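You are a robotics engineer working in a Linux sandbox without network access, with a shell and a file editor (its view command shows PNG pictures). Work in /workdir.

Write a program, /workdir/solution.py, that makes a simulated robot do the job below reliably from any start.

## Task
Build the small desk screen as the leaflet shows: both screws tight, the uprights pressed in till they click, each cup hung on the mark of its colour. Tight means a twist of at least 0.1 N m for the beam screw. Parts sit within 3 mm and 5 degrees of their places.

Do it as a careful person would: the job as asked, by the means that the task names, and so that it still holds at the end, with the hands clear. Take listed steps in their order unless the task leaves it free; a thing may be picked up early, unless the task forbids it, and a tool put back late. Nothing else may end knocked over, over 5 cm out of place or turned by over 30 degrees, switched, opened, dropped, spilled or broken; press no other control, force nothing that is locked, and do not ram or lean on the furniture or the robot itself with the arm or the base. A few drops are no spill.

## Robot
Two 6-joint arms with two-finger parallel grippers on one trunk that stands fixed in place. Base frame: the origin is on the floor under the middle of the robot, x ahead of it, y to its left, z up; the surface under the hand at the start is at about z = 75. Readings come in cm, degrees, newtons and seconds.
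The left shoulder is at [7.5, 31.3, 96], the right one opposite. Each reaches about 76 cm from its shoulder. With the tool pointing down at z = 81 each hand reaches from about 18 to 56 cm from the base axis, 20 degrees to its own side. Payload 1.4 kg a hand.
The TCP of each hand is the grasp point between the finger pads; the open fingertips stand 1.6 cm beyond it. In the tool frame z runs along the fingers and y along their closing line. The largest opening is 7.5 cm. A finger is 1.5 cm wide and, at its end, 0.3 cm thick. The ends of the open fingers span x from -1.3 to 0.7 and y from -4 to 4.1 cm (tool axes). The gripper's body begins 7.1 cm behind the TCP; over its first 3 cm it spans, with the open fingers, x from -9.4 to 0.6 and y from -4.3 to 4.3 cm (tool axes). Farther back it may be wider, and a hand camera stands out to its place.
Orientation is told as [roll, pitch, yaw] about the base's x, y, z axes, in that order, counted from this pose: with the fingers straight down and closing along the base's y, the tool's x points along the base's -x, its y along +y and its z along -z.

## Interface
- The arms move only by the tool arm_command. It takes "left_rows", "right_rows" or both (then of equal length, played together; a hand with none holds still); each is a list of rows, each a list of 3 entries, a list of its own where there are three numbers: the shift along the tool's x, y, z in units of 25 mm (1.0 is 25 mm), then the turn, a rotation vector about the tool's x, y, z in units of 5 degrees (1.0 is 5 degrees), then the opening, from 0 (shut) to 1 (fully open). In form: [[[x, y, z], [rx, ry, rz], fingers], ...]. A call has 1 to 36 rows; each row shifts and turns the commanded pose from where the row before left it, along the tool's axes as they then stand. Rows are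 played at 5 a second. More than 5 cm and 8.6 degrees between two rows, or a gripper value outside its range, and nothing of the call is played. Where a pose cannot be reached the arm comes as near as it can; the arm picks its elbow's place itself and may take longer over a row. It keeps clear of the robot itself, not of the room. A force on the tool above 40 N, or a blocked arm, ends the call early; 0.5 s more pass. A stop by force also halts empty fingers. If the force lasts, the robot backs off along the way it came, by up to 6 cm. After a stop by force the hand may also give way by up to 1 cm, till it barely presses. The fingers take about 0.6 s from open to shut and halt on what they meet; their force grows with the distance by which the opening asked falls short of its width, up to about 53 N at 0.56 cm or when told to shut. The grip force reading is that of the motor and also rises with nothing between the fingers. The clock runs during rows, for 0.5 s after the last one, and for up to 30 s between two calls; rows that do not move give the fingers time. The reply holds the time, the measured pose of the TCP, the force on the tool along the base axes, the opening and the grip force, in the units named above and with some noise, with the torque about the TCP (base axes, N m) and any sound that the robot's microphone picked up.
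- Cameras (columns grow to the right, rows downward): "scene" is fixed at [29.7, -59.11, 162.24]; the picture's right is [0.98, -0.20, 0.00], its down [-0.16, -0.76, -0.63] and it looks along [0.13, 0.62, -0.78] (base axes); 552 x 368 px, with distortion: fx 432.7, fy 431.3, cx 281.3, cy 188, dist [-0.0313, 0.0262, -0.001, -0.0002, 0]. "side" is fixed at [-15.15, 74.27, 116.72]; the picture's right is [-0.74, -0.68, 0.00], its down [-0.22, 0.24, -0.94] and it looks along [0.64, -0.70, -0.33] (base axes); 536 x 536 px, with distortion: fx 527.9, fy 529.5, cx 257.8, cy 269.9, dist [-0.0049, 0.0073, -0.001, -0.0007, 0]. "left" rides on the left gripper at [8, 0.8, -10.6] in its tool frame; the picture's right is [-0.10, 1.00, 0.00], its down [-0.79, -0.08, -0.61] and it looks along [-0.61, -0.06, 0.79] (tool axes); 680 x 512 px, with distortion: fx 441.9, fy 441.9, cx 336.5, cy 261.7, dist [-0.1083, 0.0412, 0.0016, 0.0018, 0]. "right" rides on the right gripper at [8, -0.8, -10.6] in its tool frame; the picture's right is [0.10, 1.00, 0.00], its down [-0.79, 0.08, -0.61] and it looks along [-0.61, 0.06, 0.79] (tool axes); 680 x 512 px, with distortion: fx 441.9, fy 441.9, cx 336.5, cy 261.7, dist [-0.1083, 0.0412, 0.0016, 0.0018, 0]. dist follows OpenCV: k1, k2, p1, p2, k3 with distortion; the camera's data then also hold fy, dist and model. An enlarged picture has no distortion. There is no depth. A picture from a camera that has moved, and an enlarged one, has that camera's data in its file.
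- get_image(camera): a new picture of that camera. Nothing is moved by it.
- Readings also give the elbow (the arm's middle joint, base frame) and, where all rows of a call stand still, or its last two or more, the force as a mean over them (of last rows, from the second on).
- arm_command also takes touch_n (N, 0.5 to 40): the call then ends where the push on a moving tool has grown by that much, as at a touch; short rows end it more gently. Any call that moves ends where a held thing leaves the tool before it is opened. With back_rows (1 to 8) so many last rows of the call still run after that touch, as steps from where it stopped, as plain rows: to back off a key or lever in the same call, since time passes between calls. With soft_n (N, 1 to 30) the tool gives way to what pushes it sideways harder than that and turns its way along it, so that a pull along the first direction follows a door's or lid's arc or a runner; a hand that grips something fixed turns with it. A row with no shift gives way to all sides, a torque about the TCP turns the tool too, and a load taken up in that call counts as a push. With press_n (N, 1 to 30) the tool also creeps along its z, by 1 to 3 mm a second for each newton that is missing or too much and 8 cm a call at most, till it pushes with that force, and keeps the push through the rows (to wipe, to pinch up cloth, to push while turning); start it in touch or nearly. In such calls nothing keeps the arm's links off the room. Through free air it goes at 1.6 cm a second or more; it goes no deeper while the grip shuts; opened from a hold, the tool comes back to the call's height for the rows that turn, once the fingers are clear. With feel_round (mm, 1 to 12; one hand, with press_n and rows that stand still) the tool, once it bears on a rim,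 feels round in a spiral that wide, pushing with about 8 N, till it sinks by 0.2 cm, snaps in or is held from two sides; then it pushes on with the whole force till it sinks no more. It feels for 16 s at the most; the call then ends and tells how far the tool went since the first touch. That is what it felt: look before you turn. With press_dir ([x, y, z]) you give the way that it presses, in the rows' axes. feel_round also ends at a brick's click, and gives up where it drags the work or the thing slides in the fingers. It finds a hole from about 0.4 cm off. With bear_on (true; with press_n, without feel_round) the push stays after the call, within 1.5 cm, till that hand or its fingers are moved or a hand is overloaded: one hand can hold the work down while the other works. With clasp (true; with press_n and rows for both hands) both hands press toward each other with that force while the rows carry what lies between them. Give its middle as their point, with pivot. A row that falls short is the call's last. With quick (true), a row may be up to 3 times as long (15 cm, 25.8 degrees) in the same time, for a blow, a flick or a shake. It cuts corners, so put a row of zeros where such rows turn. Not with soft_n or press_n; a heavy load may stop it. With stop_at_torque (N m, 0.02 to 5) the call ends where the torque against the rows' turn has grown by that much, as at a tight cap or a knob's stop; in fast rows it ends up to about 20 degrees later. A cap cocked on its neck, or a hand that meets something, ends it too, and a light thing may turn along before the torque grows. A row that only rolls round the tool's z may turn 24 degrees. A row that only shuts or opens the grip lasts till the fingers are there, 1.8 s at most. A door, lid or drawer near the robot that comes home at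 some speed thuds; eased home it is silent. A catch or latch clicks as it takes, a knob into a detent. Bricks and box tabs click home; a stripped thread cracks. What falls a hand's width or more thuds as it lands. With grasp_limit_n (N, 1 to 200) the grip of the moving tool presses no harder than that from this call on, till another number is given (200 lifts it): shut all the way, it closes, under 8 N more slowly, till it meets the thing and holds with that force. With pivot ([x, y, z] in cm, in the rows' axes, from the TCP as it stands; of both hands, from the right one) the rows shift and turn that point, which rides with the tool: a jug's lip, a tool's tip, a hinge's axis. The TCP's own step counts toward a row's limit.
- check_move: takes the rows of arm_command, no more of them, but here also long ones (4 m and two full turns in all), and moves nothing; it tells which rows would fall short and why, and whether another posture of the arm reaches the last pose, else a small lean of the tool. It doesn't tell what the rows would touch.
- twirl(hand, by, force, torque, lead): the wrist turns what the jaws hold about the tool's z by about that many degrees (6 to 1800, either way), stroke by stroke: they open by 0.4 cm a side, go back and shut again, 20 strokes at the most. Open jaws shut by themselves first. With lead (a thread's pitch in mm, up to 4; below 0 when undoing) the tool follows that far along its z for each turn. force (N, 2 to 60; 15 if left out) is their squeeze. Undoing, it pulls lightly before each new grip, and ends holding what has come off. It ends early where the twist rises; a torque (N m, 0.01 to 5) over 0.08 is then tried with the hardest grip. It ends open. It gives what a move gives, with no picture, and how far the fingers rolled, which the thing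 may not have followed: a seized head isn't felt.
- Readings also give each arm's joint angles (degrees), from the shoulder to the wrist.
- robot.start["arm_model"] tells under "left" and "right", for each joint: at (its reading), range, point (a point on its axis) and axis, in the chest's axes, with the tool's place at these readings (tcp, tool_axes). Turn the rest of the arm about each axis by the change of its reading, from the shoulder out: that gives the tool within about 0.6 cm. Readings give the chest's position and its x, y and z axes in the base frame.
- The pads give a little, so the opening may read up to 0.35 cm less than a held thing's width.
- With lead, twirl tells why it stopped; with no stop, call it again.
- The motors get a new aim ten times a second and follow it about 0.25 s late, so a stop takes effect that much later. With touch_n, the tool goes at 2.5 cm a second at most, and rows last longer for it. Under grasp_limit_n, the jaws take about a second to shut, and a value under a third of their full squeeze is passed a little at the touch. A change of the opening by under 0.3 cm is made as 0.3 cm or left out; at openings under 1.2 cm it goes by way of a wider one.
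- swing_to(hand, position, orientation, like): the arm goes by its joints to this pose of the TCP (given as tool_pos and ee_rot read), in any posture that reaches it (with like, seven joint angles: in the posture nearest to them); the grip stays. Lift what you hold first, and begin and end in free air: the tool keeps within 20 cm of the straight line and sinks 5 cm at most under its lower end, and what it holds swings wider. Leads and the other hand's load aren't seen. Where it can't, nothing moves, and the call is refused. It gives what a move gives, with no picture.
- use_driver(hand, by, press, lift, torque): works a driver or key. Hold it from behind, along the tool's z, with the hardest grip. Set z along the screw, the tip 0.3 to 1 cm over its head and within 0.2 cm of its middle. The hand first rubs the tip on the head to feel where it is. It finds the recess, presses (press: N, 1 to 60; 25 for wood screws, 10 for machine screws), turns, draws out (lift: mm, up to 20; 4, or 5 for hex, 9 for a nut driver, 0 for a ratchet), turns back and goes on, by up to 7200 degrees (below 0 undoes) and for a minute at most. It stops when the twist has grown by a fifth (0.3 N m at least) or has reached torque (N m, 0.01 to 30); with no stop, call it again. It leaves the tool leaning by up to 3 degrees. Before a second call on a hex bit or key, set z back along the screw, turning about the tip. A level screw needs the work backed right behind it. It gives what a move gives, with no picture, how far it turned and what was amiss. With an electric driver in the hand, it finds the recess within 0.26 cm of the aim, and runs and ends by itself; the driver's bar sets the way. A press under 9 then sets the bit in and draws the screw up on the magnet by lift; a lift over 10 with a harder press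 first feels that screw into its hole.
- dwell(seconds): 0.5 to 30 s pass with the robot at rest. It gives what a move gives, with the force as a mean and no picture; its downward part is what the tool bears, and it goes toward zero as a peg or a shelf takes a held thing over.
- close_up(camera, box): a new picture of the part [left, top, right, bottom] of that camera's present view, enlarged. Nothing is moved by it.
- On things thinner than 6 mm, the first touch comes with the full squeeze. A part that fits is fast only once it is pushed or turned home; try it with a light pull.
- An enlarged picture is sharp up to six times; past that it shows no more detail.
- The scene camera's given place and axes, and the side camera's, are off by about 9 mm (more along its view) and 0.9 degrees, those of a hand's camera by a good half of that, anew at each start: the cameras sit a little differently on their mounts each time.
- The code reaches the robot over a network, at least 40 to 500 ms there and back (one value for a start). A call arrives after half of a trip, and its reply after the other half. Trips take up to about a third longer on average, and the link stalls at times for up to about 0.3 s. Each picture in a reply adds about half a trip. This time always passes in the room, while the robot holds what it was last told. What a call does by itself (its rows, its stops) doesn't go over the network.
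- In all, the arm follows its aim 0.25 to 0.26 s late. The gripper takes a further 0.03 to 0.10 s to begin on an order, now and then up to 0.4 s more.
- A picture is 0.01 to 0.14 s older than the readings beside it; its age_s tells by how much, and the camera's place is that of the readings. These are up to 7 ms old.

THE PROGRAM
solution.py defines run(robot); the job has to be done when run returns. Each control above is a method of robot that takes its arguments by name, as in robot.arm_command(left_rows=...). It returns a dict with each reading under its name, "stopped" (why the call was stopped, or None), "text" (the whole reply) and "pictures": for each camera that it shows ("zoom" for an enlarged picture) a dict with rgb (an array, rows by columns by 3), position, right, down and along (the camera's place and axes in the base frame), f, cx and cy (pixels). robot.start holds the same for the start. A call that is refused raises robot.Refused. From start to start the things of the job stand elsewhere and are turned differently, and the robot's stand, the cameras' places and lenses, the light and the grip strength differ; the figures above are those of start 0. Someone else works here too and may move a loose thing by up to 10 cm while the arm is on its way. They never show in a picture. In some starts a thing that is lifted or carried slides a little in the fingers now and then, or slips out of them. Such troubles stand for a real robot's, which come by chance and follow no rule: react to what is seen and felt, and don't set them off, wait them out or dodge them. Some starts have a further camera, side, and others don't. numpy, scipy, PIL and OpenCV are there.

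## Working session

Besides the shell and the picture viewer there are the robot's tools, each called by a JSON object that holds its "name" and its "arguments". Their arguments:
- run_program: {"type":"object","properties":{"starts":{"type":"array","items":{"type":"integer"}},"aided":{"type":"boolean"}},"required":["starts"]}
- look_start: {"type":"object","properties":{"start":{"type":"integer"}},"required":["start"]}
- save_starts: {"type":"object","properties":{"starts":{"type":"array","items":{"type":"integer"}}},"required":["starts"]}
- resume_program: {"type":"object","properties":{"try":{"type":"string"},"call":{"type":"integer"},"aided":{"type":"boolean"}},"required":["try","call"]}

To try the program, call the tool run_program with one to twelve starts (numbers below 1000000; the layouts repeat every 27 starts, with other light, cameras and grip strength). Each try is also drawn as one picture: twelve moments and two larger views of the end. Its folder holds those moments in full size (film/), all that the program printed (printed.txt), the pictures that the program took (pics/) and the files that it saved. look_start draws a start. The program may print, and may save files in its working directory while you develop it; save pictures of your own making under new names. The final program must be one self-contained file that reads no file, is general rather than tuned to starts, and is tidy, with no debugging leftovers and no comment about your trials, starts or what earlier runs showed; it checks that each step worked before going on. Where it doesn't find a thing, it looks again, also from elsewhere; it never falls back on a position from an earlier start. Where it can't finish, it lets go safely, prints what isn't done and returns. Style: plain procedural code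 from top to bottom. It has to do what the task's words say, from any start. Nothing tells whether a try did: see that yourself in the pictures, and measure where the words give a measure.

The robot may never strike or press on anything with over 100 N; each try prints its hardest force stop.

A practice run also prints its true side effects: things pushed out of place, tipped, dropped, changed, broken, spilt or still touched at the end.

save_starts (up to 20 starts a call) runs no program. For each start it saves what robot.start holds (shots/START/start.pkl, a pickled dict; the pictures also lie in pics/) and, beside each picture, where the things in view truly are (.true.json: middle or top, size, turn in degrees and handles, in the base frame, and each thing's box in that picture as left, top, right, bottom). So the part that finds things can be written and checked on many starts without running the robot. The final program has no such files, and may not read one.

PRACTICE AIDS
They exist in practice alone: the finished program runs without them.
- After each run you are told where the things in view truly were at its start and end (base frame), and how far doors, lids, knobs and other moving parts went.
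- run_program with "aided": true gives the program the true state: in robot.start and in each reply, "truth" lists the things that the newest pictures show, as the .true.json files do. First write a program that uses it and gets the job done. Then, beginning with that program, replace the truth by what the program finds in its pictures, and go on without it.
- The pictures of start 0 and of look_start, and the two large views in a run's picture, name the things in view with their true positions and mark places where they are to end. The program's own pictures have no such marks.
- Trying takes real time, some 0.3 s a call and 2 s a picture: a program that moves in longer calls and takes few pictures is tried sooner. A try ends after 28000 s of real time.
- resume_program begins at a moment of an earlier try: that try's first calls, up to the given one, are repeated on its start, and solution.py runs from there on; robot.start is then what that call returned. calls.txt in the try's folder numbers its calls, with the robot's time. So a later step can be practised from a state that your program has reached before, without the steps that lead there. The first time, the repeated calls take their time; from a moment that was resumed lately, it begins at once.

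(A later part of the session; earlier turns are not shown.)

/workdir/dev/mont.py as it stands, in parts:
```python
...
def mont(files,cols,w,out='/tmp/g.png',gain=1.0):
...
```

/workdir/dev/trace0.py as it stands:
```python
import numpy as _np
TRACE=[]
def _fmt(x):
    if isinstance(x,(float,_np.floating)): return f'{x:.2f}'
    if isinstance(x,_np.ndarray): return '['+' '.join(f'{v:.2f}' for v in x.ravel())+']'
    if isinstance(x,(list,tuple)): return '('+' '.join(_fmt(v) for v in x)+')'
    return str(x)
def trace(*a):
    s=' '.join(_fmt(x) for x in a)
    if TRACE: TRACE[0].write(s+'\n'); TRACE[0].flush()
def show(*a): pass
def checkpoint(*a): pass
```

```bash
cd /workdir/runs/015_start0; grep -E "viewpoint|SHOW|discover (teal|brown|beige|full)" trace.txt | cut -c1-140 | tail -42; cd /workdir/dev; python3 -c "
import mont,glob
mont.mont(sorted(glob.glob('/workdir/runs/015_start0/ov_*.jpg'))[:9],3,500)"
```

```text
   discover brown slat [34.68 29.55] 87.97 104 share 0.95 colour 1.00 False 0.03 merit 0.95
   discover full block [51.50 35.01] -99.08 377 share 0.86 colour 0.96 True 0.41 merit 0.86
  SHOW 14 left 1 t 31.90
  viewpoint right [52.00 -20.00 77.00] 50 [26.97 -40.54 114.39] -0.16 0.89
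   discover teal slat [31.07 24.17] 87.29 31 share 0.88 colour 0.99 False 0.35 merit 0.88
   discover teal slat [31.03 26.84] 88.32 28 share 0.98 colour 0.99 False 2.42 merit 0.98
   discover teal slat [31.29 28.81] -92.77 28 share 1.00 colour 0.99 False 0.74 merit 1.00
   discover beige slat [38.46 24.35] 86.88 56 share 0.93 colour 0.95 False 18.36 merit 0.93
   discover beige slat [38.79 29.42] -92.03 55 share 0.95 colour 0.95 False 0.06 merit 0.95
   discover beige slat [38.94 33.42] 87.74 55 share 0.94 colour 0.93 False 8.43 merit 0.94
   discover brown slat [34.84 24.71] -93.39 50 share 0.94 colour 0.81 False 12.05 merit 0.94
   discover brown slat [35.00 26.75] -93.39 49 share 1.00 colour 0.83 False 5.78 merit 1.00
   discover brown slat [35.08 28.52] 87.22 49 share 1.00 colour 0.80 False 1.06 merit 1.00
  SHOW 16 right 1 t 38.10
  viewpoint left [35.00 30.00 77.00] 37 [18.49 46.70 111.32] 0.13 0.78
   discover teal slat [31.29 29.88] 88.16 182 share 0.96 colour 1.00 True 0.14 merit 0.96
   discover beige slat [38.81 29.53] -91.91 188 share 0.80 colour 0.97 True 0.08 merit 0.80
   discover brown slat [35.06 29.71] 88.25 199 share 0.94 colour 0.98 True 0.20 merit 0.94
  SHOW 18 left 1 t 43.90
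  viewpoint left [58.00 5.00 77.00] 59 [34.46 27.03 119.09] -0.30 0.78
  SHOW 20 left 1 t 50.90
  viewpoint right [38.00 -14.00 77.00] 30 [32.99 -39.81 116.58] -0.15 0.67
  SHOW 22 right 1 t 54.60
  viewpoint left [60.00 33.00 77.00] 76 [38.22 52.39 116.65] -0.41 0.78
  SHOW 24 left 1 t 59.70
  viewpoint right [52.00 -20.00 77.00] 48 [35.13 -45.69 115.59] -0.63 0.89
  SHOW 26 right 1 t 63.30
  viewpoint left [35.00 30.00 77.00] 43 [22.71 41.95 110.98] -0.16 0.78
  SHOW 28 left 1 t 68.00
  viewpoint left [58.00 5.00 77.00] 64 [30.52 31.99 117.64] -0.04 0.89
  SHOW 30 left 1 t 73.70
  viewpoint right [38.00 -14.00 77.00] 36 [36.65 -37.18 112.94] 0.03 0.67
  SHOW 32 right 1 t 77.00
  viewpoint left [60.00 33.00 77.00] 71 [28.68 35.99 126.62] -0.26 0.89
  SHOW 34 left 1 t 80.40
  viewpoint right [52.00 -20.00 77.00] 49 [32.81 -41.83 118.82] -0.54 0.89
  SHOW 36 right 1 t 83.60
  viewpoint left [35.00 30.00 77.00] 39 [22.58 42.14 110.23] -0.11 0.78
  SHOW 38 left 1 t 88.10
  SHOW 41 right 1 t 102.80
  SHOW 43 right 1 t 107.80
  SHOW 57 right 1 t 130.00
```

View /tmp/g.png

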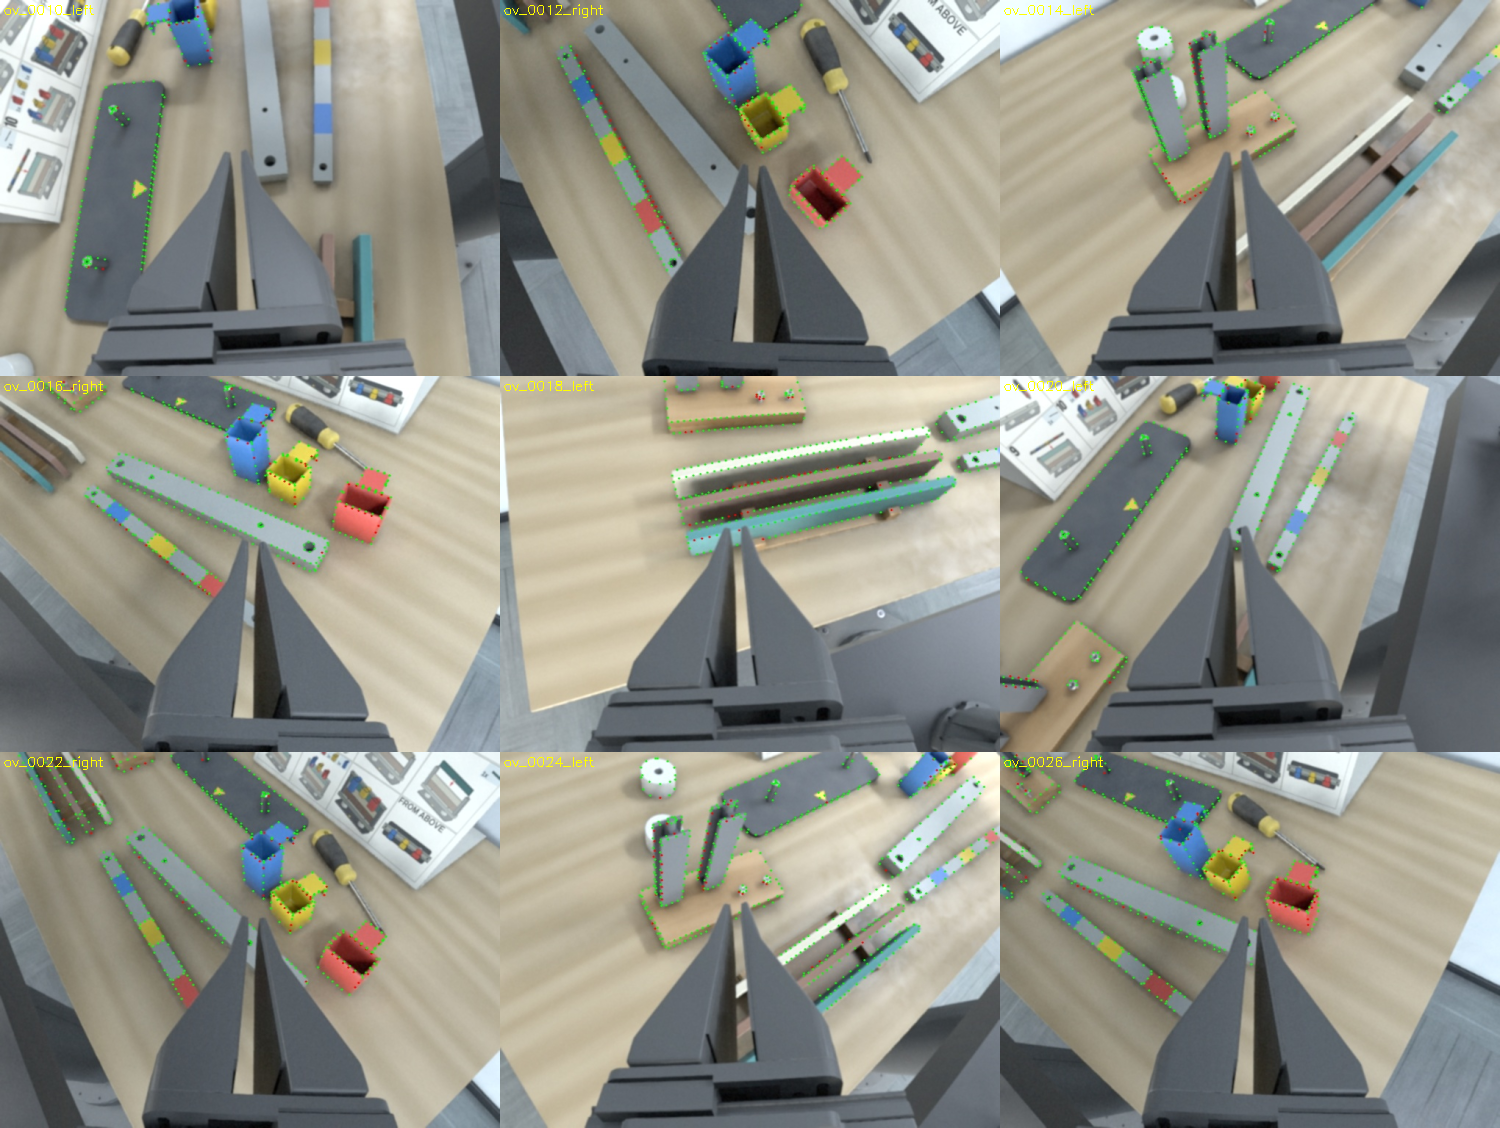

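```bash
cd /workdir; ls; ls dev; wc -l dev/*.py; cat dev/mk.py; cat dev/devrun.py
```

```text
dev
pics
runs
shots
solution.py
start0
belief.py
devlib.py
devrun.py
e1.py
find.py
fing.pkl
geo.py
grasp.py
handle.py
haul.py
kin.pkl
kin.py
lay.py
look.py
map.py
mk.py
mont.py
move.py
off.py
old
ortho.py
parts.py
plan.py
see.py
shapes.py
survey.py
t1.py
t2.py
t3.py
t4.py
trace0.py
x1.py
   158 dev/belief.py
    61 dev/devlib.py
    58 dev/devrun.py
    42 dev/e1.py
   209 dev/find.py
   100 dev/geo.py
    87 dev/grasp.py
    88 dev/handle.py
   104 dev/haul.py
   107 dev/kin.py
    21 dev/lay.py
    65 dev/look.py
    21 dev/map.py
    12 dev/mk.py
    24 dev/mont.py
   130 dev/move.py
    28 dev/off.py
    15 dev/ortho.py
   114 dev/parts.py
   115 dev/plan.py
   175 dev/see.py
    93 dev/shapes.py
    72 dev/survey.py
    13 dev/t1.py
    20 dev/t2.py
    14 dev/t3.py
    12 dev/t4.py
    12 dev/trace0.py
     7 dev/x1.py
  1977 total
import sys,re
MODS='geo shapes see kin parts belief find move plan look survey grasp handle haul'.split()
args=sys.argv[1:]
final='--final' in args
args=[a for a in args if a!='--final']
out=''
for f in ([] if final else ['trace0'])+MODS+args:
    s=open('/workdir/dev/'+f+'.py').read()
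    s=re.sub(r'(?m)^from \w+ import \*\n','',s)
    if final: s=re.sub(r'(?m)^.*#dbg\n','',s)
    out+=('\n\n' if out else '')+s
open('/workdir/solution.py','w').write(out)
from haul import *
import pickle,time as _time,os,copy,traceback
DEV={'n':0,'t':0,'truth':{},'views':[],'pic':None,'draw':True,'log':[]}
KIND={'screen foot':('foot',2.4),'round spacer':('spacer',1.5),'short beam':('beam',1.2),'felt slat':('slat',2.2),'top rail':('rail',0.7),'grooved upright':('upright',7.0),'beam screw':('screw',-0.8),'fittings block':('block',1.1),'pen cup':('pen',4.4),'clip cup':('clip',2.7),'note cup':('note',3.4)}
class Proxy:
    def __init__(s,r): s.r=r; s.start=r.start; s.Refused=r.Refused
    def __getattr__(s,n):
        def f(**k):
            DEV['n']+=1
            r=getattr(s.r,n)(**k); DEV['t']=r.get('time',DEV['t'])
            if r.get('truth'): DEV['truth']=r['truth']
            if r.get('pictures'): DEV['pic']=(DEV['n'],{kk:v for kk,v in list(r['pictures'].values())[0].items() if kk!='rgb'})
            extra=[l for l in r['text'].split('\n') if not l.startswith(('time','left_','right_','chest','left joints','right joints','truth'))]
            if extra and n not in('get_image','close_up'): trace('REPLY',DEV['n'],n,' | '.join(extra)[:600])
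            DEV['reply']=r
            DEV['log'].append((DEV['n'],n,{a:b for a,b in k.items() if 'rows' not in a},{a:b for a,b in r.items() if a not in('pictures','text','truth')},{h:ARM[h].get('aim') for h in ARM}))
            return r
        return f
def keep_view(hand): DEV['views'].append((hand,{h:(ARM[h]['read'].copy(),ARM[h]['width']) for h in HANDS},DEV['pic']))
def overlay(hand,view):
    im=view['smooth']; im=(255*(np.clip(im/np.percentile(im,99.5),0,1))**0.7).astype(np.uint8)[...,::-1].copy()
    Ci=inverse(camera_pose(hand))
    for name in PLACE:
        T=Ci@where(name); e=visible_edges(view,SHAPES[name],T,[],spacing=7)
        if len(e['local'])==0: continue
        e=visible_edges(view,SHAPES[name],T,solids_in_view(hand,name),spacing=7)
        if len(e['local'])==0: continue
        at,n,_,_=edge_pixels(view,e,T); off,there,_=find_edges(view,at,n,2)
        for p,ok in zip(at,there&(abs(off)<1.3)): cv2.circle(im,(int(p[0]*8),int(p[1]*8)),7,(0,255,0) if ok else (0,0,255),-1,cv2.LINE_AA,3)
    return im
def show(hand,views):
    trace('  SHOW',DEV['n']-len(views)+1,hand,len(views),'t',DEV['t'])
    if DEV['draw']:
        for i,v in enumerate(views): cv2.imwrite(f"ov_{DEV['n']-len(views)+1+i:04d}_{hand}.jpg",overlay(hand,v))
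def against_truth(things=None):
    things=things or DEV['truth']; things=things.get('things',things) if isinstance(things,dict) else things
    out=[]
    for name in PLACE:
        T=where(name); best=None
        for t in things:
            if t['name'] in KIND and KIND[t['name']][0] in name.split():
                d=apply(T,(0,0,KIND[t['name']][1]))-t['centre']
                if best is None or np.linalg.norm(d)<np.linalg.norm(best[0]): best=(d,wrap(yaw_of(T)-t['yaw'],SHAPES[name]['period'] or 1e-3),t['tilt'])
        if best: out.append((name,)+best)
    return out
STATE=['ARM','PLACE','CARRIER','FIXTURES','WEIGHT','NOTES']
def checkpoint(tag):
    trace('CHECKPOINT',tag,'call',DEV['n'],'t',DEV['t'],'cpu',_time.process_time())
    pickle.dump(({k:globals()[k] for k in STATE if k in globals()},COVER,DEV['n']),open(f'cp_{tag}.pkl','wb'))
def restore(path):
    st,cov,DEV['n']=pickle.load(open(path,'rb')); COVER[:]=cov
    for k,v in st.items(): globals()[k].clear(); globals()[k].update(v)
def harness(robot,body):
    TRACE.append(open('trace.txt','w')); robot=Proxy(robot); cv2.setNumThreads(1)
    try: body(robot)
    except Exception: trace(traceback.format_exc()); print(traceback.format_exc()[-700:])
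    finally:
        pickle.dump((DEV['views'],DEV['log']),open('log.pkl','wb')); trace('END calls',DEV['n'],'t',DEV['t'],'cpu',_time.process_time())
```

```bash
cd /workdir/dev; cat geo.py shapes.py parts.py
```

```text
from trace0 import *
from itertools import product

import cv2
import numpy as np
from scipy.sparse.csgraph import dijkstra
from scipy.spatial import ConvexHull
from scipy.spatial.transform import Rotation

# ---------------------------------------------------------------- geometry (cm, degrees)

HANDS = ("left", "right")
SIDE = {"left": 1, "right": -1}
OTHER = {"left": "right", "right": "left"}
TABLE = 75.0
X, Y, Z = np.eye(3)
DOWN = np.diag([-1.0, 1.0, -1.0])


def unit(v):
    return v / (np.linalg.norm(v, axis=-1, keepdims=True) + 1e-12)


def turn(axis, degrees):
    return cv2.Rodrigues(np.asarray(axis, float) * np.radians(degrees))[0]


def turn_vector(R):
    """The rotation vector of R, in degrees."""
    v = np.array([R[2, 1] - R[1, 2], R[0, 2] - R[2, 0], R[1, 0] - R[0, 1]]) / 2
    sine, cosine = np.linalg.norm(v), (np.trace(R) - 1) / 2
    if cosine < -0.99:
        return np.degrees(cv2.Rodrigues(np.ascontiguousarray(R))[0].ravel())
    return unit(v) * np.degrees(np.arctan2(sine, cosine))


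def pose(R=np.eye(3), p=(0, 0, 0)):
    T = np.eye(4)
    T[:3, :3], T[:3, 3] = R, p
    return T


def shift(x=0.0, y=0.0, z=0.0):
    return pose(p=(x, y, z))


def spin(axis, degrees):
    return pose(turn(axis, degrees))


def flat_pose(x, y, yaw, z=TABLE):
    return pose(turn(Z, yaw), (x, y, z))


def flat_poses(places):
    """The poses of any number of places (x, y, yaw)."""
    T, angle = np.zeros(places.shape[:-1] + (4, 4)) + np.eye(4), np.radians(places[..., 2])
    T[..., 0, 0], T[..., 0, 1], T[..., 1, 0], T[..., 1, 1] = np.cos(angle), -np.sin(angle), np.sin(angle), np.cos(angle)
    T[..., :2, 3] = places[..., :2]
    return T


def inverse(T):
    return pose(T[:3, :3].T, -T[:3, :3].T @ T[:3, 3])


def apply(T, points):
    return np.asarray(points, float) @ T[:3, :3].T + T[:3, 3]


def nudge(v):
    """The pose of a small motion: three shifts, then a rotation vector."""
    return pose(turn(v[3:], 1.0), v[:3])


def gap(A, B):
    """The small motion, in A's axes, that leads from A to B."""
    D = inverse(A) @ B
    return np.r_[D[:3, 3], turn_vector(D[:3, :3])]


def carry_over(T):
    """The matrix that tells a small motion of frame T in the axes that T is given in."""
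    R, p = T[:3, :3], T[:3, 3]
    A = np.zeros((6, 6))
    A[:3, :3] = A[3:, 3:] = R
    A[:3, 3:] = np.radians(np.cross(p, R.T).T)
    return A


def yaw_of(T):
    return np.degrees(np.arctan2(T[1, 0], T[0, 0]))


def tilt_of(T):
    return np.degrees(np.arccos(np.clip(T[2, 2], -1, 1)))


def wrap(degrees, period=360.0):
    return (degrees + period / 2) % period - period / 2
from geo import *
# ---------------------------------------------------------------- outlines of things
# An outline is a table of edge points: core point, tangent, the normals of the two faces that
# meet there, the rounding radius, a weight and the point's number along its edge.

STEP = 0.1


def edge_rows(points, tangent, first, second, radius, weight):
    rows = np.zeros((len(points), 15))
    rows[:, 3:6], rows[:, 6:9], rows[:, 9:12] = tangent, first, second
    rows[:, 0:3] = points - radius * (rows[:, 6:9] + rows[:, 9:12])
    rows[:, 12], rows[:, 13], rows[:, 14] = radius, weight, np.arange(len(points)) - len(points) // 2
    return rows


def line(a, b, first=Z, second=Z, radius=0.0, weight=1.0):
    a, b = np.array(a, float), np.array(b, float)
    length = np.linalg.norm(b - a)
    half = max(0, int((length / 2 - radius - 0.06) / STEP))
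    along = length / 2 + STEP * np.arange(-half, half + 1)
    return edge_rows(a + along[:, None] * unit(b - a), unit(b - a), first, second, radius, weight)


def ring(centre, size, face=Z, hole=False, radius=0.0, weight=1.0, arc=(0, 360)):
    count = max(4, int(max(48 / 360, np.radians(size) / STEP) * (arc[1] - arc[0])))
    angle = np.radians(arc[0] + (np.arange(count) + 0.5) / count * (arc[1] - arc[0]))
    out = np.c_[np.cos(angle), np.sin(angle), 0 * angle]
    return edge_rows(centre + size * out, np.cross(Z, out), face, -out if hole else out, radius, weight)


def rod(x, y, size, low, high, weight=1.0):
    rows = line((x, y, low), (x, y, high), 0 * Z, 0 * Z, 0.0, weight)
    rows[:, 12] = size
    return np.vstack([rows, rows * np.r_[np.ones(12), -1, 1, 1]])


def block_edges(low, high, radius=0.0, base=1.0):
    ends, rows = np.array([low, high], float), []
    for axis in range(3):
        u, v = (axis + 1) % 3, (axis + 2) % 3
        for i, j in ((0, 0), (0, 1), (1, 0), (1, 1)):
            a, b = ends.copy()
            a[u] = b[u] = ends[i, u]
            a[v] = b[v] = ends[j, v]
            weight = base if axis != 2 and a[2] == low[2] else 1.0
            rows.append(line(a, b, np.eye(3)[u] * (2 * i - 1), np.eye(3)[v] * (2 * j - 1), radius, weight))
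    return np.vstack(rows)


def rounded_rim(x, y, corner, z, face=Z, radius=0.0, weight=1.0, hole=False):
    """The rim of a rectangle with round corners that spans the ranges x and y at height z."""
    rows, out = [], -1 if hole else 1
    for i, sign in enumerate((-1, 1)):
        rows.append(line((x[0] + corner, y[i], z), (x[1] - corner, y[i], z), face, out * sign * Y, radius, weight))
        rows.append(line((x[i], y[0] + corner, z), (x[i], y[1] - corner, z), face, out * sign * X, radius, weight))
    if corner > 0.3:
        for k, (i, j) in enumerate(((1, 1), (0, 1), (0, 0), (1, 0))):
            centre = np.array([x[i] + corner * (1 - 2 * i), y[j] + corner * (1 - 2 * j), z])
            rows.append(ring(centre, corner, face, hole, radius, weight, (90 * k, 90 * k + 90)))
    return np.vstack(rows)


def box(low, high, cuts=()):
    """A convex solid: a box, from which planes may cut something off."""
    return np.array(low, float), np.array(high, float), np.reshape(cuts, (-1, 4))


def drum(x, y, size, low, high):
    out = np.array([turn(Z, 22.5 * k)[0] for k in range(16)])
    return box((x - size, y - size, low), (x + size, y + size, high), np.c_[out, -out @ (x, y, 0) - 0.98 * size])


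def hull(points, swell):
    cuts = np.unique(ConvexHull(points).equations.round(4), axis=0) - [0, 0, 0, swell]
    return box(points.min(0) - swell, points.max(0) + swell, cuts)


def solid_distance(points, low, high, cuts):
    beyond = np.maximum(low - points, points - high)
    distance = np.linalg.norm(np.maximum(beyond, 0), axis=-1) + np.minimum(beyond.max(-1), 0)
    return np.maximum(distance, (points @ cuts[:, :3].T + cuts[:, 3]).max(-1)) if len(cuts) else distance


def patch(colour, low, high, weight=1.0):
    """Points spread through a box that should all show one colour."""
    spread = (np.arange(1, 17)[:, None] * [0.618034, 0.414214, 0.732051]) % 1
    return colour, np.array(low) + spread * (np.array(high) - low), weight


def shape(solids, edges, patches=(), period=360):
    """A thing's solids, outline and colours; it looks the same after a turn by period (0: any turn)."""
    return {"solids": solids, "edges": np.vstack(edges), "patches": patches, "period": period}
from kin import *
# ---------------------------------------------------------------- the parts of the kit
# Each part has its origin in the middle of the face that it rests on; long parts lie along x.
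# The screen's front is on the foot's -y side, and a cup's hook points along the cup's +y.

STUD, POST, MARK = 10.0, 17.2, 10.5
CUPS = {"pen": (2.3, 3.35, 8.9), "clip": (2.5, 3.35, 5.4), "note": (2.9, 3.15, 6.9)}
HOOK = 2.67
SPACERS, SCREWS, UPRIGHTS = ("spacer 1", "spacer 2"), ("screw 1", "screw 2"), ("upright 1", "upright 2")
SLATS = ("brown slat", "beige slat", "teal slat")
FITTINGS = {"screw 1": (7.26, -1.5, 3), "screw 2": (3.26, -1.5, 3), "upright 1": (-0.26, 1.5, 3), "upright 2": (-6.26, 1.5, 3)}


def end_patches(colour, near, far, half, z):
    """Patches on the top of a long part: one all along it and one at each end."""
    return [patch(colour, (a, -half, z), (b, half, z)) for a, b in ((-far, far), (-far, -near), (near, far))]


def foot_shape():
    mark = [(-1.36, -2.64, 0.8), (1.36, -2.64, 0.8), (0, -4.6, 0.8)]
    edges = [rounded_rim((-17, 17), (-5.04, 5.04), 1.57, 0.8, Z, 0.2), rounded_rim((-17, 17), (-5.04, 5.04), 1.57, 0, -Z, 0.2, 0.3)]
    edges += [line(mark[i], mark[i - 1]) for i in range(3)]
    for x in (-STUD, STUD):
        edges += [rod(x, 0, 0.6, 0.8, 4.7, 0.5), ring((x, 0, 4.8), 0.6, radius=0.1), ring((x, 0, 4.8), 0.25, hole=True)]
    patches = [patch("dark", (-16, -4, 0.8), (16, 4, 0.8)), patch("yellow", (-0.3, -3.7, 0.8), (0.3, -3.0, 0.8), 0.2)]
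    return shape([box((-17, -5, 0), (17, 5, 0.8))] + [drum(x, 0, 0.6, 0, 4.8) for x in (-STUD, STUD)], edges, patches)


def spacer_shape():
    edges = [ring((0, 0, 3), 2.6), ring((0, 0, 0), 2.6, -Z, radius=0.2, weight=0.5), rod(0, 0, 2.6, 0, 3)]
    return shape([drum(0, 0, 2.6, 0, 3)], edges, [patch("white", (-1.7, -1.7, 3), (1.7, 1.7, 3))], 0)


def beam_shape():
    low, high = (-19, -2, 0), (19, 2, 2.4)
    holes = [ring((s * x, 0, 2.4), size, hole=True) for s in (-1, 1) for x, size in ((POST, 0.705), (STUD, 0.32))]
    return shape([box(low, high)], [block_edges(low, high, 0.025, 0.4)] + holes, end_patches("grey", 11, 16, 1.5, 2.4), 180)


def screw_shape():
    edges = [ring((0, 0, 0.4), 0.55, radius=0.12), ring((0, 0, 0), 0.55, -Z), rod(0, 0, 0.55, 0, 0.3), rod(0, 0, 0.29, -2, 0)]
    return shape([drum(0, 0, 0.55, 0, 0.4), drum(0, 0, 0.29, -2, 0)], edges, [patch("grey", (-0.3, -0.3, 0.4), (0.3, 0.3, 0.4))], 0)


def upright_shape():
    flanges = [((-1.4, -1.025, 0), (1.4, -0.655, 14)), ((-1.4, 0.655, 0), (1.4, 1.025, 14))]
    solids = [box(*flange) for flange in flanges] + [box((-0.45, -0.7, 0), (0.45, 0.7, 14)), box((-1.4, -1, 0), (1.4, 1, 0.8)),
                                                      drum(0, 0, 0.4, 14, 15.1), drum(0, 0, 0.67, -2, 0)]
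    edges = [block_edges(*flange, 0.02) for flange in flanges]
    edges += [rod(0, 0, 0.405, 14.1, 14.95), ring((0, 0, 15.1), 0.405, radius=0.2), rod(0, 0, 0.675, -2, 0)]
    return shape(solids, edges, [patch("slate", (-0.5, 0, 1), (0.5, 0, 13))], 180)


def slat_shape(colour):
    low, high = (-16.68, -0.6, 0), (16.68, 0.6, 4.4)
    return shape([box(low, high)], [block_edges(low, high, 0.11, 0.6)], end_patches(colour, 13.5, 16.3, 0.15, 4.4), 180)


def rail_shape():
    low, high = (-19, -1.1, 0), (19, 1.1, 1.4)
    edges = [block_edges(low, high, 0.0, 0.4)] + [ring((x, 0, 1.4), 0.466, hole=True) for x in (-POST, POST)]
    edges += [line((x + side, -1.1, 1.4), (x + side, 1.1, 1.4)) for x in (-MARK, 0, MARK) for side in (-2.2, 2.2)]
    patches = [patch(colour, (x - 1.7, -0.7, 1.4), (x + 1.7, 0.7, 1.4)) for colour, x in (("blue", -MARK), ("yellow", 0), ("red", MARK))]
    return shape([box(low, high)], edges, patches)


def cup_shape(name, colour):
    half, length, top = CUPS[name]
    back, rim = length - HOOK, top - 0.4
    plate, lip = ((-1.5, back - 0.25, top - 0.25), (1.5, length, top)), ((-1.5, length - 0.25, top - 2), (1.5, length, top))
    edges = [rounded_rim((-half, half), (-length, back), 0.57, rim, Z, 0.05),
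             rounded_rim((0.3 - half, half - 0.3), (0.3 - length, back - 0.3), 0.4, rim, Z, 0.05, 0.5, True),
             rounded_rim((-half, half), (-length, back), 0.57, 0, -Z, 0.37, 0.4)]
    edges += [line((s * half, y, 0), (s * half, y, rim), s * X, out, 0.57) for s in (-1, 1) for y, out in ((-length, -Y), (back, Y))]
    for low, high in (plate, lip):
        rows = block_edges(low, high, 0.02)
        seam = (abs(rows[:, 1] - length + 0.25) < 0.05) & (rows[:, 2] > top - 0.1) & (abs(rows[:, 3]) > 0.9)
        edges.append(rows[~seam])
    solids = [box(*plate), box(*lip), box((0.3 - half, 0.3 - length, 0), (half - 0.3, back - 0.3, 0.4))]
    solids += [box((0.4 - half, y, 0), (half - 0.4, y + 0.28, rim)) for y in (-length, back - 0.28)]
    solids += [box((x, 0.4 - length, 0), (x + 0.28, back - 0.4, rim)) for x in (-half, half - 0.28)]
    return shape(solids, edges, [patch(colour, (0.8 - half, 0.8 - length, 1), (half - 0.8, back - 0.8, rim)),
                                 patch(colour, (-1, back, top), (1, length - 0.4, top), 0.5)])


def block_shape():
    low, high = (-9.26, -4.02, 0), (9.26, 4.02, 2.2)
    return shape([box(low, high)], [block_edges(low, high, 0.05, 0.4)], end_patches("wood", 7.9, 8.8, 3.5, 2.2), 180)


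def full_block_shape():
    """The block with its fittings standing in it."""
    whole = block_shape()
    for name, offset in FITTINGS.items():
        part = upright_shape() if name in UPRIGHTS else screw_shape()
        whole["edges"] = np.vstack([whole["edges"], part["edges"] + np.r_[offset, np.zeros(12)]])
        whole["solids"] += [box(low + offset, high + offset) for low, high, _ in part["solids"]]
    patches = [patch("wood", (1.5, -3.5, 2.2), (8.8, 3.5, 2.2))]
    patches += [patch("slate", np.add(FITTINGS[name], (-0.5, 0, 2)), np.add(FITTINGS[name], (0.5, 0, 12)), 0.5) for name in UPRIGHTS]
    return shape(whole["solids"], [whole["edges"]], patches)


SHAPES = {"foot": foot_shape(), "beam": beam_shape(), "rail": rail_shape(), "block": block_shape(), "full block": full_block_shape(),
          "pen": cup_shape("pen", "blue"), "clip": cup_shape("clip", "yellow"), "note": cup_shape("note", "red"),
          "teal slat": slat_shape("teal"), "brown slat": slat_shape("brown"), "beige slat": slat_shape("beige"),
          "upright 1": upright_shape(), "upright 2": upright_shape(), "spacer 1": spacer_shape(), "spacer 2": spacer_shape(),
          "screw 1": screw_shape(), "screw 2": screw_shape()}
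REST = [box((-10, -5.5, -0.6), (10, 5.5, 0))] + [box((x - 0.9, -5.5, 0), (x + 0.9, 5.5, 1.4)) for x in (-9, 9)]

# Where each part belongs, in the foot's axes.
SEATS = {"spacer 1": shift(-STUD, 0, 0.8), "spacer 2": shift(STUD, 0, 0.8), "beam": shift(z=3.8),
         "screw 1": shift(-STUD, 0, 6.2), "screw 2": shift(STUD, 0, 6.2), "upright 1": shift(-POST, 0, 6.2), "upright 2": shift(POST, 0, 6.2),
         "brown slat": shift(z=7), "beige slat": shift(z=11.4), "teal slat": shift(z=15.8), "rail": shift(z=20.2)}
SEATS.update({name: shift(x, 1.46 - CUPS[name][1], 21.85 - CUPS[name][2]) for name, x in (("pen", -MARK), ("clip", 0), ("note", MARK))})
```

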